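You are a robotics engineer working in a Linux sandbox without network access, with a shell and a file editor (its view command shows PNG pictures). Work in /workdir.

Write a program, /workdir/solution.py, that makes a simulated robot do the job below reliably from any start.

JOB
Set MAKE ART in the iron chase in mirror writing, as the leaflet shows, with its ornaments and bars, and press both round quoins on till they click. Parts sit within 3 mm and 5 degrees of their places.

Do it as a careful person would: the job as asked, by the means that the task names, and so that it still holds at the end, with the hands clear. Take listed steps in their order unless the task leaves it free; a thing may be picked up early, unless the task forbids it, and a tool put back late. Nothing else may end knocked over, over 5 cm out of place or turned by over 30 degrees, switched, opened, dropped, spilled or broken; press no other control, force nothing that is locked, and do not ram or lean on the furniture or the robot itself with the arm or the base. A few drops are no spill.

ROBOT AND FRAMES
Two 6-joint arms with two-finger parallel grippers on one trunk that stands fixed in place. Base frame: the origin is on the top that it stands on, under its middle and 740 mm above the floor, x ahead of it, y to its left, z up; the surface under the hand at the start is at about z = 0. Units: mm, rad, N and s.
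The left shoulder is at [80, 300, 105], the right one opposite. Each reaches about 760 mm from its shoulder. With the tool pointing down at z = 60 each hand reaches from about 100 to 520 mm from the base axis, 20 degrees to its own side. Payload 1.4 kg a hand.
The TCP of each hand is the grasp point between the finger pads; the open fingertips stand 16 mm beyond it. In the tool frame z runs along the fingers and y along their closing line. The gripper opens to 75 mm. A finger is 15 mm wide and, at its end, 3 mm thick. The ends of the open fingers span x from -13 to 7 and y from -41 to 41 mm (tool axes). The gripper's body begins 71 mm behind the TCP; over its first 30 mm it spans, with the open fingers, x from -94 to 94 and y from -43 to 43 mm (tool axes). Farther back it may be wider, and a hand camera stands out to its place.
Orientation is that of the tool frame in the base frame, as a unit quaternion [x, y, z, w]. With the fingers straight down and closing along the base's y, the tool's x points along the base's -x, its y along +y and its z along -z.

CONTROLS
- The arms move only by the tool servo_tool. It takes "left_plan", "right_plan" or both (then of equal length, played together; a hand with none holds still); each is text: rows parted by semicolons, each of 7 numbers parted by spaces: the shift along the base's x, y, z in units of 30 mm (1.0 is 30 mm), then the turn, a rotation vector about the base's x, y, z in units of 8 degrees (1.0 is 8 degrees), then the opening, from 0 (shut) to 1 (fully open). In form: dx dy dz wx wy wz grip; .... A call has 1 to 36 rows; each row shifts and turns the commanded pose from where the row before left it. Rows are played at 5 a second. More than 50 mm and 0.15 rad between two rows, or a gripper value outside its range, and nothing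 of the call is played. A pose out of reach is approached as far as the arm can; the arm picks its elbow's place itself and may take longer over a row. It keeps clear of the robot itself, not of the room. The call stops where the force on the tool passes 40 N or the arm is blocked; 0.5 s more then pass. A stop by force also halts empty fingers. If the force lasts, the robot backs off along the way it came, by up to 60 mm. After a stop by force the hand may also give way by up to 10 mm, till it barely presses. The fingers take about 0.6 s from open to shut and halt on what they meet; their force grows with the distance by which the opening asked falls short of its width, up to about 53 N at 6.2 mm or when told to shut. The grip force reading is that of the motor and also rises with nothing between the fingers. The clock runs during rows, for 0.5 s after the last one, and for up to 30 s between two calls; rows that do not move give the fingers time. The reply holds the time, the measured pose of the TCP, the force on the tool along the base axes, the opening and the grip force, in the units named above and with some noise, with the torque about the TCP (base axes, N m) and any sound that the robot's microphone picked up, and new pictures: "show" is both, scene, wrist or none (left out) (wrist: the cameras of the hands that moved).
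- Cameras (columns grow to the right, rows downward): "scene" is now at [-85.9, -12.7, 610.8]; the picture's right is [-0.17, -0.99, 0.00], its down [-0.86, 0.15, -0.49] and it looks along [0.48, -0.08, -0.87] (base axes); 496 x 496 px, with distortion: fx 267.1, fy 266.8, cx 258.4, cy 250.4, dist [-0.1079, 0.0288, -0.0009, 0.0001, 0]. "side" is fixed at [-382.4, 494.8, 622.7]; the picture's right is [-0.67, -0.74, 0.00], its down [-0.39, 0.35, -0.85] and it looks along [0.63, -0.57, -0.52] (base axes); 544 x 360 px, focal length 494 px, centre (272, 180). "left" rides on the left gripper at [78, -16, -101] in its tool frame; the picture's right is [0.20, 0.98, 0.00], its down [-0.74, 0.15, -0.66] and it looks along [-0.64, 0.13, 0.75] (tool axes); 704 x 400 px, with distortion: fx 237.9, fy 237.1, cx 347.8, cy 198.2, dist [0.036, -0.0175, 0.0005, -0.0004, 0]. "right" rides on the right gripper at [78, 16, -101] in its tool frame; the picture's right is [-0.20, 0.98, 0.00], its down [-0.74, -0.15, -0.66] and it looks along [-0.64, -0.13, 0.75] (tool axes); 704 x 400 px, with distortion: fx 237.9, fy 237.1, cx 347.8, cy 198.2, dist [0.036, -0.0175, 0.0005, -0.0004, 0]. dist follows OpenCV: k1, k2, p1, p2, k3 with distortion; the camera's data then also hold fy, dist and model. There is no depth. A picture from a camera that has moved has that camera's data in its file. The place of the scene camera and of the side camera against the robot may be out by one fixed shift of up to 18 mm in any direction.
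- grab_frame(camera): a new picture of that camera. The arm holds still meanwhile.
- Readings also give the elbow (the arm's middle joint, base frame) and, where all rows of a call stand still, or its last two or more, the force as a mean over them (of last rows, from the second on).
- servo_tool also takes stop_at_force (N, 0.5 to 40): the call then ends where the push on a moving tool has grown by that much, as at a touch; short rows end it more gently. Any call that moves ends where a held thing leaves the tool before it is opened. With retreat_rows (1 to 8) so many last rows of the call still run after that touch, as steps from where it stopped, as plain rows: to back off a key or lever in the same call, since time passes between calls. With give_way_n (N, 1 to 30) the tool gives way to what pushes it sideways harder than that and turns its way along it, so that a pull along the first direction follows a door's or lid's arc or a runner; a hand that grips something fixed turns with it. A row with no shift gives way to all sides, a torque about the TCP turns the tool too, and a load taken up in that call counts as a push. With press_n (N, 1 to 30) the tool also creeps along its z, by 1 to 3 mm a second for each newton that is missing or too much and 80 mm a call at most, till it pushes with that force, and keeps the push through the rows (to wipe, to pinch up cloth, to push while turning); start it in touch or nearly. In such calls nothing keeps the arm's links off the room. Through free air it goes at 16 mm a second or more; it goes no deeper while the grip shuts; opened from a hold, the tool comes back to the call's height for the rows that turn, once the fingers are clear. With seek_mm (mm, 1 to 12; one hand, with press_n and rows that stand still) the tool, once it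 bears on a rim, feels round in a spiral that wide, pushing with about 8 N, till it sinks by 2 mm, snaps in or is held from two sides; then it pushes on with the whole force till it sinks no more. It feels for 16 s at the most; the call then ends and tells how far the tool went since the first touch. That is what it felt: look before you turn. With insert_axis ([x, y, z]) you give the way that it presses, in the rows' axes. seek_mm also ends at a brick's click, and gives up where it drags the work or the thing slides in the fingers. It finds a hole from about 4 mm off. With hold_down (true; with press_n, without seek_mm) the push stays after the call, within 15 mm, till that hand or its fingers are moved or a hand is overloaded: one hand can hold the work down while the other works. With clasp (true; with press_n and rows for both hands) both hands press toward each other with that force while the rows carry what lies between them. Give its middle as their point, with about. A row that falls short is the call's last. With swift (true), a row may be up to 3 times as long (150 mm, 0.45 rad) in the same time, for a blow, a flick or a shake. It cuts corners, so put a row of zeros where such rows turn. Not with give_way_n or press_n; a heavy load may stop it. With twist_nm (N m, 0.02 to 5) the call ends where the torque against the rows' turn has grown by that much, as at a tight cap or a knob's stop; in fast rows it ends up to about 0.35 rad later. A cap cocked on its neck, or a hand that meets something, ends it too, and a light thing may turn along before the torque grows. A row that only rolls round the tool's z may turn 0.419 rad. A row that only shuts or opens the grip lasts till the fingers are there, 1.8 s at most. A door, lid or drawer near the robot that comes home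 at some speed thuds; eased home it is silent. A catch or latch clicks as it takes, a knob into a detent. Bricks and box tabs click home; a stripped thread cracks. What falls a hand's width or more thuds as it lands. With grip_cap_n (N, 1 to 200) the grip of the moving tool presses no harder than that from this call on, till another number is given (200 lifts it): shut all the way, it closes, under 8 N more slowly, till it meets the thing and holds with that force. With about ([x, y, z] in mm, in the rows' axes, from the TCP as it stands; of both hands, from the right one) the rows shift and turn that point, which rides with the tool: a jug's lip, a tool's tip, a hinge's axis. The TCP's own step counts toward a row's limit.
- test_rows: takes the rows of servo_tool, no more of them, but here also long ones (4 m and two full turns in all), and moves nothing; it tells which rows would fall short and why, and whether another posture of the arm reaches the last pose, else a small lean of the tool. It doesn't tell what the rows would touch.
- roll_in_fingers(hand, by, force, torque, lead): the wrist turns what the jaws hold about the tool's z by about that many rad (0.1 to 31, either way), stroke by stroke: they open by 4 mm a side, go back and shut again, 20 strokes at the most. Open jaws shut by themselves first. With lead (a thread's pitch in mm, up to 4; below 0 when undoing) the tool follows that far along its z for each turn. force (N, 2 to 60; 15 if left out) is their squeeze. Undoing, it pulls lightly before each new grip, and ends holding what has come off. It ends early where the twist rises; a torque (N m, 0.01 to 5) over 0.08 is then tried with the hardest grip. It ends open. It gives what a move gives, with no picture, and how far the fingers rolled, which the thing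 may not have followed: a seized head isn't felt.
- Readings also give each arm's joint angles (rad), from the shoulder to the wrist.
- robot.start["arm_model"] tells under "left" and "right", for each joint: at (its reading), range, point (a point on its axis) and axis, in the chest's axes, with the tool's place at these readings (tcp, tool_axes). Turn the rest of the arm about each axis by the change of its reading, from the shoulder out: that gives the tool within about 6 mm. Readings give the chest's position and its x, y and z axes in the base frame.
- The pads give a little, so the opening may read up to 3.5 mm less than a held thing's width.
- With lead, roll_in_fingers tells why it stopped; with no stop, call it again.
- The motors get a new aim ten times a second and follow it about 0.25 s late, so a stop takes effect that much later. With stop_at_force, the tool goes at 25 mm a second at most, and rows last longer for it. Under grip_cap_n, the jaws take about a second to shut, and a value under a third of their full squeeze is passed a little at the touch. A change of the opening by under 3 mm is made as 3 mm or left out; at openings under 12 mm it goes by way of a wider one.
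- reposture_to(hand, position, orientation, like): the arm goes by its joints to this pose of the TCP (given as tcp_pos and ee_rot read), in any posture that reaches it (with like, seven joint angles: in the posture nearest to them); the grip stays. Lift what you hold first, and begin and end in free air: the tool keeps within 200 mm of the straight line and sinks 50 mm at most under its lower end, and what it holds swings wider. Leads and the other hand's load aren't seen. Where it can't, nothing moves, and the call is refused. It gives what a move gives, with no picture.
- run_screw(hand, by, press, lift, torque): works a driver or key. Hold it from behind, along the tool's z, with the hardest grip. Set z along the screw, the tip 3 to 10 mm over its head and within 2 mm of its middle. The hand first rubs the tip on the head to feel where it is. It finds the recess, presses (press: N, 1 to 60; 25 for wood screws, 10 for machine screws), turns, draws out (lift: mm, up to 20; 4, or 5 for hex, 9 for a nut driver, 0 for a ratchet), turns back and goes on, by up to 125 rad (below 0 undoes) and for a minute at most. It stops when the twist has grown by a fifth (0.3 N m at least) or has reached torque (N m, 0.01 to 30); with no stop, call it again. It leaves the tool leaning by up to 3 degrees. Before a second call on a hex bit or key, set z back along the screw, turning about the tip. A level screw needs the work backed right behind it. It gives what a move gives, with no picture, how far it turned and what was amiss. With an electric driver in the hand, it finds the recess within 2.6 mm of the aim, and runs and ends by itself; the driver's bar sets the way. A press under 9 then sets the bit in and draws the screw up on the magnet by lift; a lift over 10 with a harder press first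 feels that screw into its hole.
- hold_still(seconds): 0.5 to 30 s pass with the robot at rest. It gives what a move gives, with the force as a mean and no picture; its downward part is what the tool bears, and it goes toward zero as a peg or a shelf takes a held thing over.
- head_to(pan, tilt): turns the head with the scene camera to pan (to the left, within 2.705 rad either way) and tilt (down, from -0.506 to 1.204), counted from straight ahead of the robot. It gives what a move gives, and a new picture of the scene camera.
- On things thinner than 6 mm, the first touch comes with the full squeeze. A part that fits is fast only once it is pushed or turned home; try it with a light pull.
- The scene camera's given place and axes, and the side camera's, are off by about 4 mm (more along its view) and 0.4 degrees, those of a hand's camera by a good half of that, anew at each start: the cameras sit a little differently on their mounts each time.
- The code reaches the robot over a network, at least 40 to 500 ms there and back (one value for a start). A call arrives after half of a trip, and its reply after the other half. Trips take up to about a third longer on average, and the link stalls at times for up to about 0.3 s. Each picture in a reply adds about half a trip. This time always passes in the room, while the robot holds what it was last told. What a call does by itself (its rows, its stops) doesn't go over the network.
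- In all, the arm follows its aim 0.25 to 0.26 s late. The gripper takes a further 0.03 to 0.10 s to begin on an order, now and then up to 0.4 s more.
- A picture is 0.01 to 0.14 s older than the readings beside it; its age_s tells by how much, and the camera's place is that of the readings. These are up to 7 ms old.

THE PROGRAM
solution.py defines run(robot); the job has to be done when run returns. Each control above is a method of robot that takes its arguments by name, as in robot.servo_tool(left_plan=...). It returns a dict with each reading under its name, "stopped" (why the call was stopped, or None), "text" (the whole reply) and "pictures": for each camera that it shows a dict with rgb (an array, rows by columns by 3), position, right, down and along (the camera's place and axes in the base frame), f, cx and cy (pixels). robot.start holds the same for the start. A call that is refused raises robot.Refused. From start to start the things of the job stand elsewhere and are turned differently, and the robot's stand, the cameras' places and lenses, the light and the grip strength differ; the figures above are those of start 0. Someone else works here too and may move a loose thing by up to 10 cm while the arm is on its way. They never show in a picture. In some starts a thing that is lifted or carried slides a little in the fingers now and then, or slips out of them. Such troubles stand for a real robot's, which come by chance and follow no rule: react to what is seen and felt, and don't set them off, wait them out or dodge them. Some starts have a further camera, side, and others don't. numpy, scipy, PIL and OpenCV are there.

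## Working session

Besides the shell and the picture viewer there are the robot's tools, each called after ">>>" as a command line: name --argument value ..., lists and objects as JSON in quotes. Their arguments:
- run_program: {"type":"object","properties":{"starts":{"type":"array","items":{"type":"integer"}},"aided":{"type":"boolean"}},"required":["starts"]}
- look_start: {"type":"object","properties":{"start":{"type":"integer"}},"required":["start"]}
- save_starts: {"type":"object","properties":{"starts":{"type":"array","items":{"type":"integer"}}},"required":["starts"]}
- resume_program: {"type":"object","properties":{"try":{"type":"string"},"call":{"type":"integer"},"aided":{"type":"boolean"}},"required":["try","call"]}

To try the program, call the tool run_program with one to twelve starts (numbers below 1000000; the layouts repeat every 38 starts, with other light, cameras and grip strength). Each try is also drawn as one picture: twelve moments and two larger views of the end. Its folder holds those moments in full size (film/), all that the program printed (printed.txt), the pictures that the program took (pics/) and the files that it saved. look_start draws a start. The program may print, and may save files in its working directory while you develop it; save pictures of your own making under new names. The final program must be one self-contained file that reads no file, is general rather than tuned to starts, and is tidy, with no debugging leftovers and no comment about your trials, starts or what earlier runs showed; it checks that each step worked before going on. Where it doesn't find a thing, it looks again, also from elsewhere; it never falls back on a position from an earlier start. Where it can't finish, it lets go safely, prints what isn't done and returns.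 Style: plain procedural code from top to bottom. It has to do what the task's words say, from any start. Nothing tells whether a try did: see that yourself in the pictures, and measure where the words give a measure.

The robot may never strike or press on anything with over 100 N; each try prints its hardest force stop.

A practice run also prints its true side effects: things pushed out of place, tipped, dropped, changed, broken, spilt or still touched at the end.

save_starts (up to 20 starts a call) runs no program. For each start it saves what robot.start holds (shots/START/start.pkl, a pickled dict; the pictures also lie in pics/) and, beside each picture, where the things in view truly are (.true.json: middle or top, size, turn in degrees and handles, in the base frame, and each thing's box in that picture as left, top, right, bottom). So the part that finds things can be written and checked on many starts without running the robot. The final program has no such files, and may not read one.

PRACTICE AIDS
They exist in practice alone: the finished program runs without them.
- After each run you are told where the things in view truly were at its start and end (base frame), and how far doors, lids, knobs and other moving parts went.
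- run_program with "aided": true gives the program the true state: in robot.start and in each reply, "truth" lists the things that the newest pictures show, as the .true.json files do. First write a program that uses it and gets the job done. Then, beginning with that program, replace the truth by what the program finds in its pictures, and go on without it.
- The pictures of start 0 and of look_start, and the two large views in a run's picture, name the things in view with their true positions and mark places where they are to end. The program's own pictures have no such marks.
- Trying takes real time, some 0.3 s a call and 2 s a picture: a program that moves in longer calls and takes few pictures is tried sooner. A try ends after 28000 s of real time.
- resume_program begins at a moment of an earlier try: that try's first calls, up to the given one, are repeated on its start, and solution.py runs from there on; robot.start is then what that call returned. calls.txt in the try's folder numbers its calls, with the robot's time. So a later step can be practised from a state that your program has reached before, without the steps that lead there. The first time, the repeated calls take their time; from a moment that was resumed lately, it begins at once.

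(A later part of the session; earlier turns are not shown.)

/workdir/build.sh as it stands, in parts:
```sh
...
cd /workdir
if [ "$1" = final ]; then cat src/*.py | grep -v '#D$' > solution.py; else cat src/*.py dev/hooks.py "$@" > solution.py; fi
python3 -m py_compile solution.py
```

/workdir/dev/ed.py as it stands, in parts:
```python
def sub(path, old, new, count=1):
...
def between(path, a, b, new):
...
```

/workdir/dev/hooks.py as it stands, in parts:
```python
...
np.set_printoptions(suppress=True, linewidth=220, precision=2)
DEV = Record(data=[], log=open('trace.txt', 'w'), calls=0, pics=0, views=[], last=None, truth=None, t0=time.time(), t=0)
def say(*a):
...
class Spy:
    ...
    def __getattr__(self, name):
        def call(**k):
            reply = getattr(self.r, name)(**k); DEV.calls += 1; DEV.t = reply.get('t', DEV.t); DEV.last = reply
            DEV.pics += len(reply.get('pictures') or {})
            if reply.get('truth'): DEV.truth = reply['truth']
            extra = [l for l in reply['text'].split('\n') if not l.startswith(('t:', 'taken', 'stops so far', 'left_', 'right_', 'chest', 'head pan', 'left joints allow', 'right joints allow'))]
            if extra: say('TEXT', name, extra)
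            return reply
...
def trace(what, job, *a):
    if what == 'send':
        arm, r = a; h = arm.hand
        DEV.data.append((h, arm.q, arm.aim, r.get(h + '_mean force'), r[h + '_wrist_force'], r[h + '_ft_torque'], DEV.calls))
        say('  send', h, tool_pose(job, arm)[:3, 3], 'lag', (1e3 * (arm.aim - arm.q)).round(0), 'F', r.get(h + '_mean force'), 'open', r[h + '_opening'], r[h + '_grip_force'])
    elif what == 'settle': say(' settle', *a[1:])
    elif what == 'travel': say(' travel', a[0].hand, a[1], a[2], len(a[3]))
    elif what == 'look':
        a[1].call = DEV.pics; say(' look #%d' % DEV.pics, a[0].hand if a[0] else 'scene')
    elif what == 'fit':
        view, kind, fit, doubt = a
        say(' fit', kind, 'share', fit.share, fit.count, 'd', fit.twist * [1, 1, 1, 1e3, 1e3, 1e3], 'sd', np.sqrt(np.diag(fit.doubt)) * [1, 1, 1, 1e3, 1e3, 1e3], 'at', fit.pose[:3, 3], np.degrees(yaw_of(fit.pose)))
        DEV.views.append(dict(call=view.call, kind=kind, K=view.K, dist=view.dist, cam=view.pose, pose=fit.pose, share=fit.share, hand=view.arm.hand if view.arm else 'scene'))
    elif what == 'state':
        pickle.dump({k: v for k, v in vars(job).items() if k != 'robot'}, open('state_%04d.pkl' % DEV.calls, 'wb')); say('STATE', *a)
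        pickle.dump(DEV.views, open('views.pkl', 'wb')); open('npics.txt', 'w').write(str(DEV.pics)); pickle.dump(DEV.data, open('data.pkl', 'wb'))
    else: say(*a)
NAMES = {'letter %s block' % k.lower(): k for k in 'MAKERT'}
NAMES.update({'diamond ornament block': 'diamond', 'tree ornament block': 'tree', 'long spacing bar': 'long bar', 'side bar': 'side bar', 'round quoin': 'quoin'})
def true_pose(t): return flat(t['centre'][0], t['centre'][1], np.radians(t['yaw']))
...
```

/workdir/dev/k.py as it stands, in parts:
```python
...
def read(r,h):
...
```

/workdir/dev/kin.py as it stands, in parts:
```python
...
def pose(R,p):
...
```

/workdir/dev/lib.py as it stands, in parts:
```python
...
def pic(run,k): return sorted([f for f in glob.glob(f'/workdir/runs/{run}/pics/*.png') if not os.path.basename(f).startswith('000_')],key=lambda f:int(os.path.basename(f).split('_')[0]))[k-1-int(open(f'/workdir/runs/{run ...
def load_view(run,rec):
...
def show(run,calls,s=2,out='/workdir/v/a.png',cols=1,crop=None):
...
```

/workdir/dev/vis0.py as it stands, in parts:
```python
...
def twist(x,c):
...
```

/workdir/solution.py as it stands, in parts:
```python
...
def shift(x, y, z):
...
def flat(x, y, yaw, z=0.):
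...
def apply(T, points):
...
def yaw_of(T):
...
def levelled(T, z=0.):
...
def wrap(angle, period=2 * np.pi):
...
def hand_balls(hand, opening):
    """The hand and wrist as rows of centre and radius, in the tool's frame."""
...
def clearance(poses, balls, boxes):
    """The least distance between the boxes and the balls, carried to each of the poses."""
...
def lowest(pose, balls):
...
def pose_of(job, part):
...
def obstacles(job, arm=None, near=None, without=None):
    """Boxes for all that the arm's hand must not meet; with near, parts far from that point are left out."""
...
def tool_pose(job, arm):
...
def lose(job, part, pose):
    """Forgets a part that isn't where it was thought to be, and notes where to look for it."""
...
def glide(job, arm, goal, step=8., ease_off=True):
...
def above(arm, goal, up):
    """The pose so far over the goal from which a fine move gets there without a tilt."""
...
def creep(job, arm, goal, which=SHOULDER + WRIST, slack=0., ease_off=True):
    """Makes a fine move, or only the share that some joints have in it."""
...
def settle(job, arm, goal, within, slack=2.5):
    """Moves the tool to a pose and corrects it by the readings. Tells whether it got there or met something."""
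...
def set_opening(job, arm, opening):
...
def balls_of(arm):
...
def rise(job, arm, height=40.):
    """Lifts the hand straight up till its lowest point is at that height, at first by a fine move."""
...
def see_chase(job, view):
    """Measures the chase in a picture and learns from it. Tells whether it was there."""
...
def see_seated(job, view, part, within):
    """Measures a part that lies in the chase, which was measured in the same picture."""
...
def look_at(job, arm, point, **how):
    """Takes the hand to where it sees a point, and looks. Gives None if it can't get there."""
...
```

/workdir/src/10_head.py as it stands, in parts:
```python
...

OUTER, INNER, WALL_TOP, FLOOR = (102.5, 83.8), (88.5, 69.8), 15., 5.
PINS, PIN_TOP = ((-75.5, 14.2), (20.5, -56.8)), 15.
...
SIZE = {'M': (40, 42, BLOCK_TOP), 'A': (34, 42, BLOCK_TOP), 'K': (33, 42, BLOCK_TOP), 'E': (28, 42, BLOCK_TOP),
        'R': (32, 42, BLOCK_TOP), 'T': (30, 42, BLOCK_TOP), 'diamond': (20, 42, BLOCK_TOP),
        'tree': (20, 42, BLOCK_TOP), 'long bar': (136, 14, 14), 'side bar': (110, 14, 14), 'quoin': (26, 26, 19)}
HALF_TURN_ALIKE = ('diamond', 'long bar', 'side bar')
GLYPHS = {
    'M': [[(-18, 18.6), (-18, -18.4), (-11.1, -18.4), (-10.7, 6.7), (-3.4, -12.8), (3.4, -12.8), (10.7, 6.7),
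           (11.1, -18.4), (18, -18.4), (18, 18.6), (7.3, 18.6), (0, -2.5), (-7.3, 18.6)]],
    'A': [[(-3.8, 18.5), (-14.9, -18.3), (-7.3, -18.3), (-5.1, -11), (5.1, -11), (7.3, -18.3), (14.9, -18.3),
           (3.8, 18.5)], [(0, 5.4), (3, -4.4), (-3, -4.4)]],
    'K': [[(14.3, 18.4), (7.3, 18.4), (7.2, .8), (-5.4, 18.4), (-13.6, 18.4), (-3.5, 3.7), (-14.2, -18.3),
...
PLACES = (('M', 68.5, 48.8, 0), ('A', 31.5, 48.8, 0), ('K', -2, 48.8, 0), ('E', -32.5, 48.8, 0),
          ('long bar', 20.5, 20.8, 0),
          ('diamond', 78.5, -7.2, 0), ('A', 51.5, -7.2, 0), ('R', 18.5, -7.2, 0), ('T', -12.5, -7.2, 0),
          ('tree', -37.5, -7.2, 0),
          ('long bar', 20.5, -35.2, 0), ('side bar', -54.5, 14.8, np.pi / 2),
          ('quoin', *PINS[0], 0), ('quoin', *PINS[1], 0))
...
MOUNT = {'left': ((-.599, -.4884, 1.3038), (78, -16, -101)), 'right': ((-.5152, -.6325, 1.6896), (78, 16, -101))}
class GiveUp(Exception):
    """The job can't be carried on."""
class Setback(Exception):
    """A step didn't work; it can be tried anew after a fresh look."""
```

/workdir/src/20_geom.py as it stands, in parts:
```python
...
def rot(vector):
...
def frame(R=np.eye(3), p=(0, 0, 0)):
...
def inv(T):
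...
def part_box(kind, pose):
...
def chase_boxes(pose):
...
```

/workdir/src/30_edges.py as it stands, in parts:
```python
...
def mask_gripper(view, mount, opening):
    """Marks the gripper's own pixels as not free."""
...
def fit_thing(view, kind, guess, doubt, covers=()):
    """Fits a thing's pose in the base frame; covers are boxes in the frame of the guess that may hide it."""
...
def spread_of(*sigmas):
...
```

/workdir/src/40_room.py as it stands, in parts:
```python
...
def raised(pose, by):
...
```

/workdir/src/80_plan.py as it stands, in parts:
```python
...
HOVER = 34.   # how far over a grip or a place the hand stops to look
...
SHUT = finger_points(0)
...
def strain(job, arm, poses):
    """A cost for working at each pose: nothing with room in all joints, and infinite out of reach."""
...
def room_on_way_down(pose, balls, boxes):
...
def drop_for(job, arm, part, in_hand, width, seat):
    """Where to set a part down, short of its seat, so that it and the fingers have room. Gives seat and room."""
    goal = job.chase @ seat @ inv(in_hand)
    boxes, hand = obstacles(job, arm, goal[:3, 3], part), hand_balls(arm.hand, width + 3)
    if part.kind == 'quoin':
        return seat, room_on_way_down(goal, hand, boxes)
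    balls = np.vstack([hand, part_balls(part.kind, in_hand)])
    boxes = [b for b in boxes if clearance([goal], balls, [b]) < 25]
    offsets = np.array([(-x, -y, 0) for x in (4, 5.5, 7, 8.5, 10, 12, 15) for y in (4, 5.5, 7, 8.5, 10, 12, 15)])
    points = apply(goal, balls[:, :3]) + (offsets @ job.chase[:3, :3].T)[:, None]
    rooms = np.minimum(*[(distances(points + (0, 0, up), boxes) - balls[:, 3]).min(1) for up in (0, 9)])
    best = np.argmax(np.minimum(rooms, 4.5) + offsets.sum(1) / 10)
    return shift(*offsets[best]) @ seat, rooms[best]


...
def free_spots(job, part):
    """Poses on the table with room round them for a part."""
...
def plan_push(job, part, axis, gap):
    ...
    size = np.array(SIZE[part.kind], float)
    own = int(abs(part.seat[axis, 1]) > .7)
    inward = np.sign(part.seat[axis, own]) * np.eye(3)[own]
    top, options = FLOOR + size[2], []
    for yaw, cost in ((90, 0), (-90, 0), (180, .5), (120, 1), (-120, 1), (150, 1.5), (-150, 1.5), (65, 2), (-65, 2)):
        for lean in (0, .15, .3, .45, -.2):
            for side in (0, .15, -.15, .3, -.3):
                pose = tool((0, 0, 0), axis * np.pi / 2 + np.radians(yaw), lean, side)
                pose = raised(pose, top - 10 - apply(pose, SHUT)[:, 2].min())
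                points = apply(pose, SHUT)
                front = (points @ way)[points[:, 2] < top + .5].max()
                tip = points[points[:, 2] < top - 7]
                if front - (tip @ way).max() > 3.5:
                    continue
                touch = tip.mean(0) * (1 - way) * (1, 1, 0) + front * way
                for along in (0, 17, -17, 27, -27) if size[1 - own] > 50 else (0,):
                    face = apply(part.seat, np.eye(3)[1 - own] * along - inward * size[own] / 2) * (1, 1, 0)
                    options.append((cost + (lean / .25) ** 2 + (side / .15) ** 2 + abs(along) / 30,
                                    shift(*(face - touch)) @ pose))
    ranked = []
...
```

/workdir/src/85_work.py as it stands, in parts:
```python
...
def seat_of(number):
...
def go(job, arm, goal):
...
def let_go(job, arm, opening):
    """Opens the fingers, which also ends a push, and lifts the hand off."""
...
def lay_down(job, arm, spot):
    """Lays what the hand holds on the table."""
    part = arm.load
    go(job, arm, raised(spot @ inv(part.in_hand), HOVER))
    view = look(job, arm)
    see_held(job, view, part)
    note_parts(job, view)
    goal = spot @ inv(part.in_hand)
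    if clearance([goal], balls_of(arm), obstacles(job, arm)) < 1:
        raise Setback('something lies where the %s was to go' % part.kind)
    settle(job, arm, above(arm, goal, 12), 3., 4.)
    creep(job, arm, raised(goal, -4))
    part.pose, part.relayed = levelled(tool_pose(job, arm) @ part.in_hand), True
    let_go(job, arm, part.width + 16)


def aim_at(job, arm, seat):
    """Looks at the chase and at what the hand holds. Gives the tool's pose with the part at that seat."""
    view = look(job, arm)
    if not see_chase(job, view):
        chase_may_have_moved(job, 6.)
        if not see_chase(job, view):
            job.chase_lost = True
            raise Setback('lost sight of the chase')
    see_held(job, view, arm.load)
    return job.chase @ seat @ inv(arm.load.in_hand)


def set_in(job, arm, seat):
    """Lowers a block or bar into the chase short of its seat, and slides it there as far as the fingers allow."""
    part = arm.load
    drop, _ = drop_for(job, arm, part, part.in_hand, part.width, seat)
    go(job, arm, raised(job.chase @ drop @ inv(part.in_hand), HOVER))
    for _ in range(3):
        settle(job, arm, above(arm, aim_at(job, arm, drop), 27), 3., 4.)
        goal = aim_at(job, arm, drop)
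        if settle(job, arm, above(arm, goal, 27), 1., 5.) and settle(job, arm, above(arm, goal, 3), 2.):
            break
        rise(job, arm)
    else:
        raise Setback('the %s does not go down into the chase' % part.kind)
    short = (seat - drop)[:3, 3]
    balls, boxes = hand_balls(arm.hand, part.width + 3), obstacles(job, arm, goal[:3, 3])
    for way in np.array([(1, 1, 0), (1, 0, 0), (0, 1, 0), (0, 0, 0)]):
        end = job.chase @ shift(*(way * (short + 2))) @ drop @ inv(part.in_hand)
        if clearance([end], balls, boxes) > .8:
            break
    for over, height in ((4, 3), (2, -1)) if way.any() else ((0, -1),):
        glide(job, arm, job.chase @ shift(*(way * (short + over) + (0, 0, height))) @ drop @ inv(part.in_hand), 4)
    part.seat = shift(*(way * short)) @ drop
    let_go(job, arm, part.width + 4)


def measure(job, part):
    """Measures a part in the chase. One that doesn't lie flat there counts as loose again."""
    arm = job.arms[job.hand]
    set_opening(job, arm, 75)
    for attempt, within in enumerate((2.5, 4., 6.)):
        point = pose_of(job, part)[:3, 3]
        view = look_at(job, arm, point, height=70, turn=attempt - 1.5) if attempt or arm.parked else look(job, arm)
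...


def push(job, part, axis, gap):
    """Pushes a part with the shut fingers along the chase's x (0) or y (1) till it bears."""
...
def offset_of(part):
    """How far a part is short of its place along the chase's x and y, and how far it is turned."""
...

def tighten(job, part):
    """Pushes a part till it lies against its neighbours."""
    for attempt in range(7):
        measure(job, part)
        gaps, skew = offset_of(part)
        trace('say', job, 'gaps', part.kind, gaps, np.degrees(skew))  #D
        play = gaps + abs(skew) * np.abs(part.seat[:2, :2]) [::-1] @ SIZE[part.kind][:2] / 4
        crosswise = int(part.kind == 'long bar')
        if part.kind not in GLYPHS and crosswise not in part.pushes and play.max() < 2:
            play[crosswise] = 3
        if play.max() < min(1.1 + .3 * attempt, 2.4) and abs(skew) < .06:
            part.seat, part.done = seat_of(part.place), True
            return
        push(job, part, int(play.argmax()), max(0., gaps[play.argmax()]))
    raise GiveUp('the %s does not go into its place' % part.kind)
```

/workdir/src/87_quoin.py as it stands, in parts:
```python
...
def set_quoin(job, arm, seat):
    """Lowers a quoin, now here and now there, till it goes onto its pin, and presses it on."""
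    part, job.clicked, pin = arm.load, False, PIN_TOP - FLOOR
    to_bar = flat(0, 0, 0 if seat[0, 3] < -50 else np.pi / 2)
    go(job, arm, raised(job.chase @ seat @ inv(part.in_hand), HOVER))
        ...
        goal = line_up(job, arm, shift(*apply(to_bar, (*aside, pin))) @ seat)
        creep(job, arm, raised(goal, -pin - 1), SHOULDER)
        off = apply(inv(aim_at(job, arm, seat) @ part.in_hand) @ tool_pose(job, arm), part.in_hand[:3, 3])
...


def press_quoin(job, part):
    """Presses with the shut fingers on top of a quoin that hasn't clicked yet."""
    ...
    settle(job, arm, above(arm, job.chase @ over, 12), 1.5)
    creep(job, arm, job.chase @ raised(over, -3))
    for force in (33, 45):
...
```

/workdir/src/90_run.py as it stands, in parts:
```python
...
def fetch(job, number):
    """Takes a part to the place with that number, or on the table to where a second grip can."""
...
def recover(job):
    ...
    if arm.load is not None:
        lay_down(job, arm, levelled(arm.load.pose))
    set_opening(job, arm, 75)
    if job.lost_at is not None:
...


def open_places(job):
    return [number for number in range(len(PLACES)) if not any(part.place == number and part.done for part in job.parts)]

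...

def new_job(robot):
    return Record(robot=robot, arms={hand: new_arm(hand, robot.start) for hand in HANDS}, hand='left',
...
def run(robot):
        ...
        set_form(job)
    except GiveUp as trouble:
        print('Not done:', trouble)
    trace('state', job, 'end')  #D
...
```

```bash
cd /workdir; cat > dev/bias.py <<'E'
exec(open('dev/lib.py').read())
rows=[]
for run in sorted(glob.glob('runs/027_*')):
    V=pickle.load(open(run+'/views.pkl','rb'))
    for a,b in zip(V,V[1:]):
        if a['kind']=='chase' and a['call']==b['call'] and b['kind'] in GLYPHS and b['share']>.6:
            T=inv(a['pose'])@b['pose']
            if abs(T[2,3]-5)>1.5: continue
            k=min((k for k in range(12) if PLACES[k][0]==b['kind']),key=lambda k:np.linalg.norm(seat_of(k)[:2,3]-T[:2,3]))
            e=T[:2,3]-seat_of(k)[:2,3]
            if np.abs(e).max()>3: continue
            eye=(inv(a['pose'])@b['cam'])[:3,3]
            s=(T[:2,3]-eye[:2])/(eye[2]-26)
            rows.append((k,*e,*s,T[2,3]-5))
R=np.array(rows);print(len(R))
for ax in (0,1):
    A=np.c_[np.ones(len(R)),R[:,3+ax]];c=np.linalg.lstsq(A,R[:,1+ax],rcond=None)[0];print(ax,c,np.std(R[:,1+ax]),np.std(R[:,1+ax]-A@c))
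print(R[:,5].mean())
for k in range(10):
    m=R[:,0]==k
    if m.any(): print(PLACES[k][0],(R[m,1:3]-R[m,3:5]*c[1]).mean(0),(R[m,1:3]-R[m,3:5]*c[1]).std(0))
E
python3 dev/bias.py
```

```text
63
0 [0.09 2.24] 1.1210665495395065 0.6520474321341374
1 [-0.03  1.7 ] 0.9498807143053966 0.472226519692053
0.039649812683551264
M [-0.19 -0.07] [0.74 0.5 ]
A [0.11 0.03] [0.44 0.3 ]
K [ 0.08 -0.08] [0.56 0.37]
E [-0.13 -0.22] [0.58 0.52]
diamond [-0.11  0.31] [0.81 0.33]
A [ 0.33 -0.23] [0.57 0.34]
R [ 0.47 -0.09] [0.45 0.11]
T [ 0.42 -0.  ] [0.48 0.81]
tree [0.63 0.17] [0.96 0.27]
```

```bash
cd /workdir; python3 - <<'E'
import json
t=json.load(open('shots/0/pics/000_scene.true.json'))
for x in (t if isinstance(t,list) else t['things'])[:30]:
    print({k:v for k,v in x.items() if k!='box'})
E
python3 -c "
exec(open('dev/lib.py').read()); show('027_start3',[74],4,cols=1,crop=(200,60,460,280))
im=cv2.imread('v/a.png'); raw=cv2.resize(cv2.imread(pic('027_start3',74)),None,fx=4,fy=4,interpolation=cv2.INTER_CUBIC)[240:1120,800:1840]; cv2.imwrite('v/a.png',np.hstack([im[:,300:],raw[:,300:]]))"
```

```text
{'name': 'iron chase', 'centre': [298.0, -64.0, 8.0], 'size': [205.0, 168.0, 15.0], 'yaw': -91.0, 'tilt': 0, 'foot_top_z': [0.0, 15.0]}
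{'name': 'letter m block', 'centre': [335.0, 153.0, 12.0], 'size': [40.0, 42.0, 23.0], 'yaw': -42.0, 'tilt': 0, 'foot_top_z': [0.0, 23.0]}
{'name': 'letter a block', 'centre': [251.0, 150.0, 12.0], 'size': [34.0, 42.0, 23.0], 'yaw': -35.0, 'tilt': 0, 'foot_top_z': [0.0, 23.0]}
{'name': 'letter k block', 'centre': [465.0, 21.0, 12.0], 'size': [33.0, 42.0, 23.0], 'yaw': -44.0, 'tilt': 0, 'foot_top_z': [0.0, 23.0]}
{'name': 'letter e block', 'centre': [109.0, 126.0, 12.0], 'size': [28.0, 42.0, 23.0], 'yaw': -25.0, 'tilt': 0, 'foot_top_z': [0.0, 23.0]}
{'name': 'diamond ornament block', 'centre': [522.0, 230.0, 12.0], 'size': [20.0, 42.0, 23.0], 'yaw': -71.0, 'tilt': 0, 'foot_top_z': [0.0, 23.0]}
{'name': 'letter a block', 'centre': [167.0, 201.0, 12.0], 'size': [34.0, 42.0, 23.0], 'yaw': -27.0, 'tilt': 0, 'foot_top_z': [0.0, 23.0]}
{'name': 'letter r block', 'centre': [154.0, -262.0, 12.0], 'size': [32.0, 42.0, 23.0], 'yaw': -179.0, 'tilt': 0, 'foot_top_z': [0.0, 23.0]}
{'name': 'letter t block', 'centre': [242.0, 275.0, 12.0], 'size': [30.0, 42.0, 23.0], 'yaw': 150.0, 'tilt': 0, 'foot_top_z': [0.0, 23.0]}
{'name': 'tree ornament block', 'centre': [106.0, -111.0, 12.0], 'size': [20.0, 42.0, 23.0], 'yaw': 153.0, 'tilt': 0, 'foot_top_z': [0.0, 23.0]}
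{'name': 'long spacing bar', 'centre': [216.0, -293.0, 7.0], 'size': [136.0, 14.0, 14.0], 'yaw': -89.0, 'tilt': 0, 'foot_top_z': [0.0, 14.0]}
{'name': 'long spacing bar', 'centre': [238.0, -444.0, 7.0], 'size': [136.0, 14.0, 14.0], 'yaw': -18.0, 'tilt': 0, 'foot_top_z': [0.0, 14.0]}
{'name': 'side bar', 'centre': [306.0, -255.0, 7.0], 'size': [110.0, 14.0, 14.0], 'yaw': -41.0, 'tilt': 0, 'foot_top_z': [0.0, 14.0]}
{'name': 'round quoin', 'centre': [349.0, -362.0, 10.0], 'size': [26.0, 26.0, 19.0], 'yaw': 40.0, 'tilt': 0, 'foot_top_z': [0.0, 19.0]}
{'name': 'round quoin', 'centre': [431.0, -172.0, 10.0], 'size': [26.0, 26.0, 19.0], 'yaw': 85.0, 'tilt': 0, 'foot_top_z': [0.0, 19.0]}
{'name': 'ink tin', 'centre': [634.0, 370.0, 28.0], 'size': [80.0, 80.0, 55.0], 'yaw': 0.0, 'tilt': 0, 'foot_top_z': [0.0, 55.0]}
```

View /workdir/v/a.png

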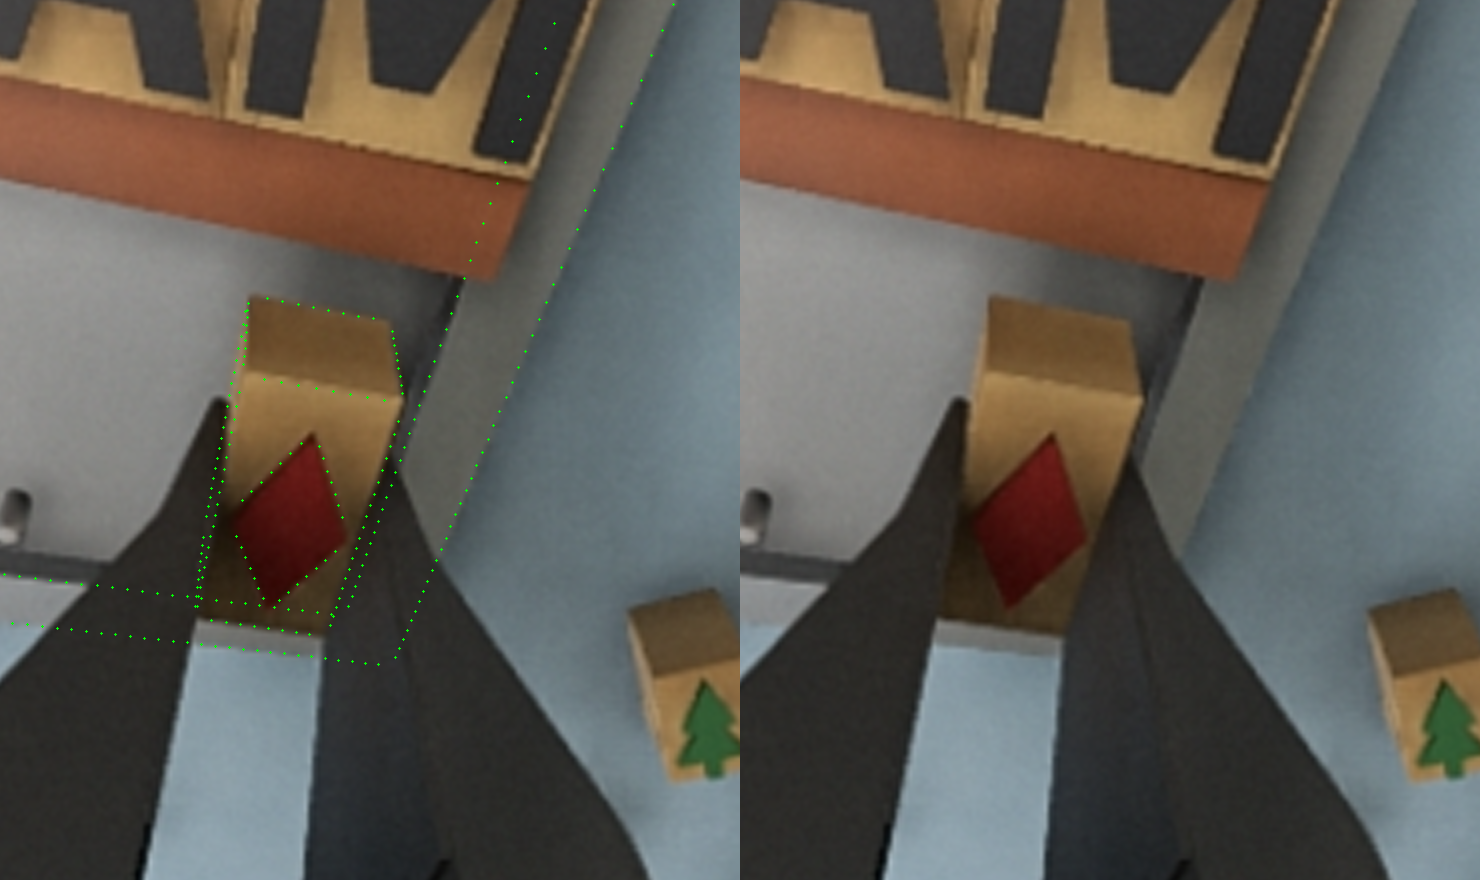

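```bash
cd /workdir; cat > dev/bias2.py <<'E'
exec(open('dev/lib.py').read())
items=[]
for run in sorted(glob.glob('runs/027_*')):
    V=pickle.load(open(run+'/views.pkl','rb'))
    for a,b in zip(V,V[1:]):
        if a['kind']=='chase' and a['call']==b['call'] and b['kind'] in GLYPHS and b['share']>.6:
            T=inv(a['pose'])@b['pose']
            if abs(T[2,3]-5)>1.5: continue
            k=min((k for k in range(12) if PLACES[k][0]==b['kind']),key=lambda k:np.linalg.norm(seat_of(k)[:2,3]-T[:2,3]))
            if np.abs(T[:2,3]-seat_of(k)[:2,3]).max()>3: continue
            items.append((run.split('/')[1],a,b,k))
for WALL_TOP in (15.,14.,13.,12.):
    rows=[]
    for run,a,b,k in items:
        view=load_view(run,a); mask_gripper(view,frame(rot(MOUNT[a['hand']][0]),MOUNT[a['hand']][1]),75)
        cov=[part_box(PLACES[j][0],seat_of(j)) for j in range(k+1)]; cov=[(p,q-(1,1,0),r+(1,1,2)) for p,q,r in cov]
        f=fit_thing(view,'chase',raised(a['pose'],15-WALL_TOP),spread_of(1,1,1.5,.005,.005,.005),cov)
        cov=[(p@seat_of(k),q,r) for p,q,r in cov[:-1]]+chase_boxes(inv(seat_of(k)))[:4]
        g=fit_thing(view,b['kind'],f.pose@seat_of(k),spread_of(1.5,1.5,.25,.003,.003,.03),cov)
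        h=fit_thing(view,b['kind'],f.pose@seat_of(k),spread_of(1.5,1.5,3,.003,.003,.03),cov)
        eye=(inv(f.pose)@view.pose)[:3,3]; s=(seat_of(k)[:2,3]-eye[:2])/(eye[2]-26)
        rows.append((k,*g.twist[:2],*s,h.twist[2],f.share,f.count))
    R=np.array(rows); out=[]
    for ax in (0,1):
        A=np.c_[np.ones(len(R)),R[:,3+ax]];c=np.linalg.lstsq(A,R[:,1+ax],rcond=None)[0];out+=[*c,np.std(R[:,1+ax])]
    print(WALL_TOP,np.array(out),'free z',np.median(R[:,5]).round(2),'share',R[:,6].mean().round(3),R[:,7].mean().round(1))
E
python3 dev/bias2.py
```

```text
15.0 [ 0.13  2.13  1.07 -0.03  1.64  0.9 ] free z 1.53 share 0.963 202.2
14.0 [ 0.18  1.3   0.84 -0.02  0.93  0.61] free z 0.63 share 0.966 201.6
13.0 [ 0.22  0.43  0.68 -0.02  0.1   0.41] free z -0.26 share 0.968 199.9
12.0 [ 0.26 -0.45  0.69 -0.05 -0.74  0.54] free z -1.17 share 0.968 198.3
```

```bash
cd /workdir; cat dev/ed.py; cp -r src /tmp/src_027; python3 - <<'E'
exec(open('dev/ed.py').read())
sub('src/10_head.py',"(88.5, 69.8), 15., 5.","(88.5, 69.8), 13., 5.")
sub('src/10_head.py',"HALF_TURN_ALIKE = ('diamond', 'long bar', 'side bar')\n","HALF_TURN_ALIKE = ('diamond', 'long bar', 'side bar')\nLENGTHWISE = {'long bar': 0, 'side bar': 1}   # the chase's axis along which a bar lies\n")
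sub('src/80_plan.py',"""    points = apply(goal, balls[:, :3]) + (offsets""","""    if part.kind in LENGTHWISE:
        offsets[:, LENGTHWISE[part.kind]] -= 6
    points = apply(goal, balls[:, :3]) + (offsets""")
between('src/85_work.py',"def set_in(","def measure(",'''def set_in(job, arm, seat):
    """Lowers a block or bar into the chase short of its seat, and slides it there as far as the fingers allow.
    A bar is not slid lengthwise, as its far end may be high enough to ride onto the wall."""
    part = arm.load
    drop, _ = drop_for(job, arm, part, part.in_hand, part.width, seat)
    go(job, arm, raised(job.chase @ drop @ inv(part.in_hand), HOVER))
    for _ in range(3):
        settle(job, arm, above(arm, aim_at(job, arm, drop), 25), 3., 4.)
        goal = aim_at(job, arm, drop)
        if settle(job, arm, above(arm, goal, 25), 1., 5.) and settle(job, arm, above(arm, goal, 1), 2., 2.):
            break
        rise(job, arm)
    else:
        raise Setback('the %s does not go down into the chase' % part.kind)
    short = (seat - drop)[:3, 3] * (np.arange(3) != LENGTHWISE.get(part.kind))
    balls, boxes = hand_balls(arm.hand, part.width + 3), obstacles(job, arm, goal[:3, 3])
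    for way in np.array([(1, 1, 0), (1, 0, 0), (0, 1, 0), (0, 0, 0)]) * (short > 0):
        end = job.chase @ shift(*(way * (short + 2))) @ drop @ inv(part.in_hand)
        if clearance([end], balls, boxes) > .8:
            break
    for over, height in ((4, 1), (2, -3)) if way.any() else ((0, -3),):
        glide(job, arm, job.chase @ shift(*(way * (short + over) + (0, 0, height))) @ drop @ inv(part.in_hand), 4)
    trace('say', job, 'released', way, (inv(job.chase) @ tool_pose(job, arm) @ part.in_hand)[2] - (0, 0, 0, FLOOR))  #D
    part.seat = shift(*(way * short)) @ drop
    let_go(job, arm, part.width + 4)


''')
sub('src/85_work.py',"creep(job, arm, raised(goal, -4))","creep(job, arm, raised(goal, -5))")
sub('src/80_plan.py',"top - 10 - apply(pose, SHUT)","top - 11 - apply(pose, SHUT)")
sub('src/80_plan.py',"points[:, 2] < top - 7]","points[:, 2] < top - 8]")
between('src/85_work.py',"def tighten(","@@END",'''def tighten(job, part):
    """Pushes a part till it lies against its neighbours. A bar is pushed at least once each way."""
    for attempt in range(7):
        measure(job, part)
        gaps, skew = offset_of(part)
        trace('say', job, 'gaps', part.kind, gaps, np.degrees(skew))  #D
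        play = gaps + abs(skew) * np.abs(part.seat[1::-1, :2]) @ SIZE[part.kind][:2] / 4
        if part.kind in LENGTHWISE:
            for axis, urge in ((1 - LENGTHWISE[part.kind], 30), (LENGTHWISE[part.kind], 3)):
                play[axis] += urge * (axis not in part.pushes)
        if play.max() < min(1.1 + .3 * attempt, 2.4) and abs(skew) < .06:
            if gaps.min() < -3:
                break
            part.seat, part.done = seat_of(part.place), True
            return
        push(job, part, int(play.argmax()), max(0., gaps[play.argmax()]))
    lose(job, part, pose_of(job, part))


''') if False else None
s=open('src/85_work.py').read()
s=s[:s.index("def tighten(")]+'''def tighten(job, part):
    """Pushes a part till it lies against its neighbours. A bar is pushed at least once each way."""
    for attempt in range(7):
        measure(job, part)
        gaps, skew = offset_of(part)
        trace('say', job, 'gaps', part.kind, gaps, np.degrees(skew))  #D
        play = gaps + abs(skew) * np.abs(part.seat[1::-1, :2]) @ SIZE[part.kind][:2] / 4
        if part.kind in LENGTHWISE:
            for axis, urge in ((1 - LENGTHWISE[part.kind], 30), (LENGTHWISE[part.kind], 3)):
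                play[axis] += urge * (axis not in part.pushes)
        if play.max() < min(1.1 + .3 * attempt, 2.4) and abs(skew) < .06:
            if gaps.min() < -3:
                break
            part.seat, part.done = seat_of(part.place), True
            return
        push(job, part, int(play.argmax()), max(0., gaps[play.argmax()]))
    lose(job, part, pose_of(job, part))


'''
open('src/85_work.py','w').write(s)
sub('src/85_work.py',"def aim_at(",'''def put_aside(job, arm):
    """Lays what the hand holds on the nearest free spot of the table."""
    part, spots = arm.load, free_spots(job, arm.load)
    if len(spots):
        goals = spots @ inv(part.in_hand)
        costs = strain(job, arm, goals) + np.linalg.norm(goals[:, :3, 3] - tool_pose(job, arm)[:3, 3], axis=1) / 200
        for k in np.argsort(costs)[:min(200, np.isfinite(costs).sum())]:
            if room_on_way_down(goals[k], hand_balls(arm.hand, part.width + 16), obstacles(job, arm)) > 6:
                return lay_down(job, arm, spots[k])
    raise GiveUp('there is no room to lay the %s down' % part.kind)


def aim_at(''')
sub('src/87_quoin.py',"False, PIN_TOP - FLOOR\n","False, PIN_TOP - FLOOR - 2\n")
sub('src/87_quoin.py',"raised(goal, -pin - 1)","raised(goal, -pin - 3)")
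sub('src/87_quoin.py',"raised(over, -3))","raised(over, -4))")
sub('src/90_run.py',"        lay_down(job, arm, levelled(arm.load.pose))\n","        put_aside(job, arm)\n")
between('src/90_run.py',"def open_places(","def new_job(",'''def check_form(job):
    """Looks at the locked form from several sides. A part that is off its place counts as not done."""
    arm, seated = job.arms[job.hand], [part for part in job.parts if part.done and part.kind != 'quoin']
    offsets = {part.place: [] for part in seated}
    set_opening(job, arm, 75)
    for x, y, turn in ((-20, 20, -.8), (20, 20, .8), (-40, 0, .8), (40, 0, -.8)):
        view = look_at(job, arm, apply(job.chase, (x, y, 0)), height=95, turn=turn, ahead=.5)
        if view is not None and see_chase(job, view):
            for part in seated:
                if see_seated(job, view, part, 1.5):
                    offsets[part.place].append(np.hstack(offset_of(part)))
                part.seat = seat_of(part.place)
    for part in seated:
        x, y, skew = np.median(offsets[part.place] or [(np.inf,) * 3], 0)
        trace('say', job, 'check', part.kind, len(offsets[part.place]), np.array([x, y, np.degrees(skew)]))  #D
        part.done = np.hypot(x, y) < 2.4 and abs(skew) < .07


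def open_places(job):
    filled = [part.place for part in job.parts if part.done]
    return [number for number in range(len(PLACES)) if number not in filled]


def next_step(job):
    """Works on the first open place in the leaflet's order, and checks the form once all are filled."""
    number = open_places(job)[0]
    trace('state', job, number, PLACES[number][0])  #D
    part = next((part for part in job.parts if part.place == number), None)
    if part is None:
        fetch(job, number)
    elif part.kind == 'quoin':
        press_quoin(job, part)
    else:
        tighten(job, part)
    if not open_places(job) and PLACES[number][0] == 'quoin':
        check_form(job)


def set_form(job):
    setbacks, shaken = 0, False
    while open_places(job):
        try:
            (recover if shaken else next_step)(job)
            shaken = False
        except (Setback, job.robot.Refused) as trouble:
            print('Trying again:', trouble)
            trace('say', job, 'SETBACK', trouble)  #D
            setbacks, shaken = setbacks + 1, True
            if setbacks > 25:
                raise GiveUp(trouble)


def stand_back(job):
    """Lays down what is still held, and takes the hands away."""
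    for arm in sorted(job.arms.values(), key=lambda arm: arm.hand != job.hand):
        for step in (put_aside, park) if arm.load is not None else (park,):
            try:
                step(job, arm)
            except (Setback, GiveUp, job.robot.Refused) as trouble:
                print('While clearing the hands:', trouble)
                if arm.load is not None:
                    glide(job, arm, raised(tool_pose(job, arm), -lowest(tool_pose(job, arm), balls_of(arm))))
                    let_go(job, arm, arm.load.width + 10)


''')
s=open('src/90_run.py').read()
s=s[:s.index("    except GiveUp as trouble:\n        print('Not done")]+'''    except (GiveUp, robot.Refused) as trouble:
        print('Stopped:', trouble)
    trace('state', job, 'end')  #D
    stand_back(job)
    for number in open_places(job):
        print('Not done: the %s of place %d' % (PLACES[number][0], number + 1))
    if not open_places(job):
        print('The form is set and both quoins have clicked.')
    trace('end', job)  #D
'''
open('src/90_run.py','w').write(s)
sub('dev/hooks.py',"            if reply.get('truth'): DEV.truth = reply['truth']\n","            if reply.get('truth'): DEV.truth = reply['truth']; DEV.truths.append((DEV.calls, DEV.pics, reply['truth']))\n")
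sub('dev/hooks.py',"DEV = Record(data=[],","DEV = Record(truths=[], data=[],")
sub('dev/hooks.py',"        pickle.dump(DEV.views,","        pickle.dump(DEV.truths, open('truths.pkl', 'wb'))\n        pickle.dump(DEV.views,")
sub('dev/hooks.py',"    else: say(*a)\n","""    elif what == 'end':
        if DEV.truth: judge(job)
        open('npics.txt', 'w').write(str(DEV.pics)); pickle.dump(DEV.truths, open('truths.pkl', 'wb'))
    else: say(*a)
def judge(job):
    T = job.robot.head_to(pan=0., tilt=1.1)['truth']
    C = next((true_pose(t) for t in T if t['name'] == 'iron chase'), None)
    if C is None: return say('JUDGE no chase')
    C = flat(*C[:2, 3], yaw_of(C) + np.pi * (abs(wrap(yaw_of(C) - yaw_of(job.chase))) > 1.5))
    worst, out = 0, []
    for k, place in enumerate(PLACES):
        c = [(np.linalg.norm((inv(C) @ true_pose(t))[:2, 3] - place[1:3]), i) for i, t in enumerate(T) if NAMES.get(t['name']) == place[0]]
        if not c: out.append(place[0] + ' unseen'); continue
        d, i = min(c); t = T[i]; P = inv(C) @ true_pose(t)
        yaw = 0 if place[0] == 'quoin' else np.degrees(wrap(yaw_of(P) - place[3], np.pi if place[0] in HALF_TURN_ALIKE else 2 * np.pi))
        worst = max(worst, d)
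        if d > 2.3 or abs(yaw) > 3 or t['tilt'] or t['foot_top_z'][0] != 5: out.append('%s %s yaw %.0f tilt %s z %s' % (place[0], P[:2, 3] - place[1:3], yaw, t['tilt'], t['foot_top_z']))
    say('JUDGE worst', worst, out)
""")
E
grep -n 'END' dev/ed.py; ./build.sh dev/main.py; python3 -m pyflakes solution.py 2>/dev/null | head
```

```text
def sub(path, old, new, count=1):
    s=open(path).read(); assert old in s, (path, old); open(path,'w').write(s.replace(old,new,count))
def between(path, a, b, new):
    s=open(path).read(); i=s.index(a); j=s.index(b,i) if b else len(s); open(path,'w').write(s[:i]+new+s[j:])
```

>>> run_program --starts '[15,17,19,20,21,22,25,28,32,36,2,9]' --aided true

```text
start 15: the program ran to its end; ended at 855 s after 415 calls; force stops 0; side effects: none; picture: runs/028_start15/film.png
truly, at the start (base frame, mm): iron chase middle [423.0, -299.0, 8.0], turned -86.0 degrees; letter m block middle [272.0, -284.0, 12.0], turned -144.0 degrees; letter a block middle [288.0, 10.0, 12.0], turned 151.0 degrees; letter k block middle [114.0, -115.0, 12.0], turned -171.0 degrees; letter e block middle [431.0, -121.0, 12.0], turned -7.0 degrees; diamond ornament block middle [41.0, -157.0, 12.0], turned -38.0 degrees; letter a block middle [202.0, 20.0, 12.0], turned -76.0 degrees; letter r block middle [245.0, -155.0, 12.0], turned -165.0 degrees; letter t block middle [473.0, -53.0, 12.0], turned 147.0 degrees; tree ornament block middle [557.0, -91.0, 12.0], turned -126.0 degrees; long spacing bar middle [224.0, -576.0, 7.0], turned -107.0 degrees; long spacing bar middle [438.0, -578.0, 7.0], turned 107.0 degrees; side bar middle [315.0, -463.0, 7.0], turned -175.0 degrees; round quoin middle [358.0, -572.0, 10.0], turned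 141.0 degrees; round quoin middle [183.0, -446.0, 10.0], turned 134.0 degrees; ink tin middle [699.0, 220.0, 28.0], turned 0.0 degrees
truly, at the end (base frame, mm): iron chase middle [423.0, -299.0, 8.0], turned -86.0 degrees; letter m block middle [477.0, -364.0, 17.0], turned -86.0 degrees; letter a block middle [420.0, -352.0, 17.0], turned -86.0 degrees; letter k block middle [471.0, -293.0, 17.0], turned -86.0 degrees; letter e block middle [469.0, -263.0, 17.0], turned -86.0 degrees; diamond ornament block middle [421.0, -378.0, 17.0], turned -86.0 degrees; letter a block middle [474.0, -327.0, 17.0], turned -86.0 degrees; letter r block middle [400.0, -320.0, 17.0], turned -86.0 degrees; letter t block middle [473.0, -53.0, 12.0], turned 147.0 degrees; tree ornament block middle [557.0, -91.0, 12.0], turned -126.0 degrees; long spacing bar middle [445.0, -318.0, 12.0], turned 94.0 degrees; long spacing bar middle [438.0, -578.0, 7.0], turned 107.0 degrees; side bar middle [315.0, -463.0, 7.0], turned -175.0 degrees; round quoin middle [358.0, -572.0, 10.0], turned 141.0 degrees; round quoin middle [183.0, -446.0, 10.0], turned 134.0 degrees; leaflet middle [654.0, -345.0, 133.0], turned -88.0 degrees
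Trying again: no room to push the long bar
Trying again: no room to push the long bar
Trying again: no room to push the long bar
Trying again: no room to push the long bar
Trying again: no room to push the long bar
Trying again: no room to push the long bar
Trying again: no room to push the long bar
Trying again: no room to push the long bar
Trying again: no room to push the long bar
Trying again: no room to push the long bar
Trying again: no room to push the long bar
Trying again: no room to push the long bar
Trying again: no room to push the long bar
Trying again: no room to push the R
Trying again: no room to push the R
Trying again: no room to push the R
Trying again: no room to push the R
Trying again: no room to push the R
Trying again: no room to push the R
Trying again: no room to push the R
Trying again: no room to push the R
Trying again: no room to push the R
Trying again: no room to push the R
Trying again: no room to push the R
Trying again: no room to push the R
Trying again: no room to push the R
Stopped: no room to push the R
Not done: the R of place 8
Not done: the T of place 9
Not done: the tree of place 10
Not done: the long bar of place 11
Not done: the side bar of place 12
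Not done: the quoin of place 13
Not done: the quoin of place 14

start 17: the program ran to its end; ended at 768 s after 348 calls; force stops 0; side effects: none; picture: runs/028_start17/film.png
truly, at the start (base frame, mm): iron chase middle [365.0, -277.0, 8.0], turned 100.0 degrees; letter m block middle [123.0, -112.0, 12.0], turned -177.0 degrees; letter a block middle [474.0, -78.0, 12.0], turned -113.0 degrees; letter k block middle [335.0, -534.0, 12.0], turned 163.0 degrees; letter e block middle [305.0, -71.0, 12.0], turned 157.0 degrees; diamond ornament block middle [202.0, -308.0, 12.0], turned 16.0 degrees; letter a block middle [172.0, -43.0, 12.0], turned 0.0 degrees; letter r block middle [145.0, -417.0, 12.0], turned -169.0 degrees; letter t block middle [299.0, 57.0, 12.0], turned -133.0 degrees; tree ornament block middle [216.0, 47.0, 12.0], turned -86.0 degrees; long spacing bar middle [226.0, -473.0, 7.0], turned -57.0 degrees; long spacing bar middle [385.0, -711.0, 7.0], turned 5.0 degrees; side bar middle [432.0, -594.0, 7.0], turned -151.0 degrees; round quoin middle [345.0, -475.0, 10.0], turned 59.0 degrees; round quoin middle [505.0, -472.0, 10.0], turned -97.0 degrees; ink tin middle [699.0, 220.0, 28.0], turned 0.0 degrees
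truly, at the end (base frame, mm): iron chase middle [365.0, -277.0, 8.0], turned 100.0 degrees; letter m block middle [304.0, -218.0, 17.0], turned 100.0 degrees; letter a block middle [474.0, -78.0, 12.0], turned -113.0 degrees; letter k block middle [317.0, -287.0, 17.0], turned 100.0 degrees; letter e block middle [322.0, -317.0, 17.0], turned 100.0 degrees; diamond ornament block middle [202.0, -308.0, 12.0], turned 16.0 degrees; letter a block middle [311.0, -254.0, 17.0], turned 100.0 degrees; letter r block middle [145.0, -417.0, 12.0], turned -169.0 degrees; letter t block middle [299.0, 57.0, 12.0], turned -133.0 degrees; tree ornament block middle [216.0, 47.0, 12.0], turned -86.0 degrees; long spacing bar middle [342.0, -271.0, 12.0], turned 100.0 degrees; long spacing bar middle [385.0, -711.0, 7.0], turned 5.0 degrees; side bar middle [432.0, -594.0, 7.0], turned -151.0 degrees; round quoin middle [345.0, -475.0, 10.0], turned 59.0 degrees; round quoin middle [505.0, -472.0, 10.0], turned -97.0 degrees; leaflet middle [651.0, -355.0, 133.0], turned -90.0 degrees
Trying again: lost sight of the K
Trying again: no room to push the long bar
Trying again: no room to push the long bar
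Trying again: no room to push the long bar
Trying again: no room to push the long bar
Trying again: no room to push the long bar
Trying again: no room to push the long bar
Trying again: no room to push the long bar
Trying again: no room to push the long bar
Trying again: no room to push the long bar
Trying again: no room to push the long bar
Trying again: no room to push the long bar
Trying again: no room to push the long bar
Trying again: no room to push the long bar
Trying again: no room to push the long bar
Trying again: no room to push the long bar
Trying again: no room to push the long bar
Trying again: no room to push the long bar
Trying again: no room to push the long bar
Trying again: no room to push the long bar
Trying again: no room to push the long bar
Trying again: no room to push the long bar
Trying again: no room to push the long bar
Trying again: no room to push the long bar
Trying again: no room to push the long bar
Trying again: no room to push the long bar
Stopped: no room to push the long bar
Not done: the long bar of place 5
Not done: the diamond of place 6
Not done: the A of place 7
Not done: the R of place 8
Not done: the T of place 9
Not done: the tree of place 10
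Not done: the long bar of place 11
Not done: the side bar of place 12
Not done: the quoin of place 13
Not done: the quoin of place 14

start 19: the program ran to its end; ended at 1564 s after 746 calls; force stops 1, the hardest at 40 N; side effects: none; picture: runs/028_start19/film.png
truly, at the start (base frame, mm): iron chase middle [352.0, -188.0, 8.0], turned -54.0 degrees; letter m block middle [193.0, -27.0, 12.0], turned 3.0 degrees; letter a block middle [76.0, -108.0, 12.0], turned 81.0 degrees; letter k block middle [275.0, 77.0, 12.0], turned -82.0 degrees; letter e block middle [492.0, -15.0, 12.0], turned 27.0 degrees; diamond ornament block middle [117.0, -58.0, 12.0], turned -140.0 degrees; letter a block middle [146.0, 156.0, 12.0], turned 99.0 degrees; letter r block middle [309.0, -2.0, 12.0], turned -50.0 degrees; letter t block middle [411.0, 15.0, 12.0], turned 32.0 degrees; tree ornament block middle [445.0, 179.0, 12.0], turned 149.0 degrees; long spacing bar middle [450.0, -446.0, 7.0], turned -6.0 degrees; long spacing bar middle [615.0, -409.0, 7.0], turned 152.0 degrees; side bar middle [532.0, -170.0, 7.0], turned 142.0 degrees; round quoin middle [640.0, -262.0, 10.0], turned 63.0 degrees; round quoin middle [563.0, -304.0, 10.0], turned -70.0 degrees; ink tin middle [409.0, 367.0, 28.0], turned 45.0 degrees
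truly, at the end (base frame, mm): iron chase middle [350.0, -193.0, 8.0], turned -57.0 degrees; letter m block middle [429.0, -224.0, 17.0], turned -57.0 degrees; letter a block middle [409.0, -193.0, 17.0], turned -57.0 degrees; letter k block middle [390.0, -165.0, 17.0], turned -57.0 degrees; letter e block middle [374.0, -139.0, 17.0], turned -57.0 degrees; diamond ornament block middle [386.0, -262.0, 17.0], turned 123.0 degrees; letter a block middle [372.0, -239.0, 17.0], turned -57.0 degrees; letter r block middle [354.0, -212.0, 17.0], turned -57.0 degrees; letter t block middle [337.0, -185.0, 17.0], turned -57.0 degrees; tree ornament block middle [323.0, -164.0, 17.0], turned -57.0 degrees; long spacing bar middle [379.0, -199.0, 12.0], turned -57.0 degrees; long spacing bar middle [331.0, -230.0, 12.0], turned 123.0 degrees; side bar middle [332.0, -138.0, 12.0], turned -149.0 degrees; round quoin middle [314.0, -241.0, 15.0], turned 84.0 degrees; round quoin middle [321.0, -122.0, 15.0], turned -24.0 degrees; ink tin middle [268.0, 508.0, 28.0], turned 45.0 degrees
Trying again: the fingers met something beside the A
Trying again: the fingers met something beside the A
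Trying again: the fingers met something beside the E
Trying again: the fingers met something beside the A
Trying again: lost sight of the A
Trying again: the right hand did not get through
Trying again: lost sight of the M
Stopped: no M is within reach
Not done: the M of place 1
Not done: the A of place 2
Not done: the K of place 3
Not done: the E of place 4
Not done: the long bar of place 5
Not done: the diamond of place 6
Not done: the A of place 7
Not done: the R of place 8
Not done: the T of place 9
Not done: the tree of place 10
Not done: the long bar of place 11
Not done: the side bar of place 12

start 20: the program ran to its end; ended at 16 s after 9 calls; force stops 0; side effects: type leaflet is still touched; picture: runs/028_start20/film.png
truly, at the start (base frame, mm): iron chase middle [220.0, -63.0, 8.0], turned -133.0 degrees; letter m block middle [440.0, 357.0, 12.0], turned -72.0 degrees; letter a block middle [481.0, 116.0, 12.0], turned -179.0 degrees; letter k block middle [231.0, 214.0, 12.0], turned 62.0 degrees; letter e block middle [111.0, 77.0, 12.0], turned 45.0 degrees; diamond ornament block middle [471.0, 243.0, 12.0], turned -173.0 degrees; letter a block middle [620.0, 66.0, 12.0], turned -98.0 degrees; letter r block middle [380.0, 21.0, 12.0], turned 4.0 degrees; letter t block middle [314.0, 276.0, 12.0], turned -14.0 degrees; tree ornament block middle [372.0, 159.0, 12.0], turned 172.0 degrees; long spacing bar middle [214.0, -247.0, 7.0], turned 42.0 degrees; long spacing bar middle [-59.0, -205.0, 7.0], turned -160.0 degrees; side bar middle [313.0, -147.0, 7.0], turned 48.0 degrees; round quoin middle [122.0, -381.0, 10.0], turned 131.0 degrees; round quoin middle [77.0, -144.0, 10.0], turned 8.0 degrees; leaflet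 middle [432.0, -239.0, 133.0], turned -138.0 degrees
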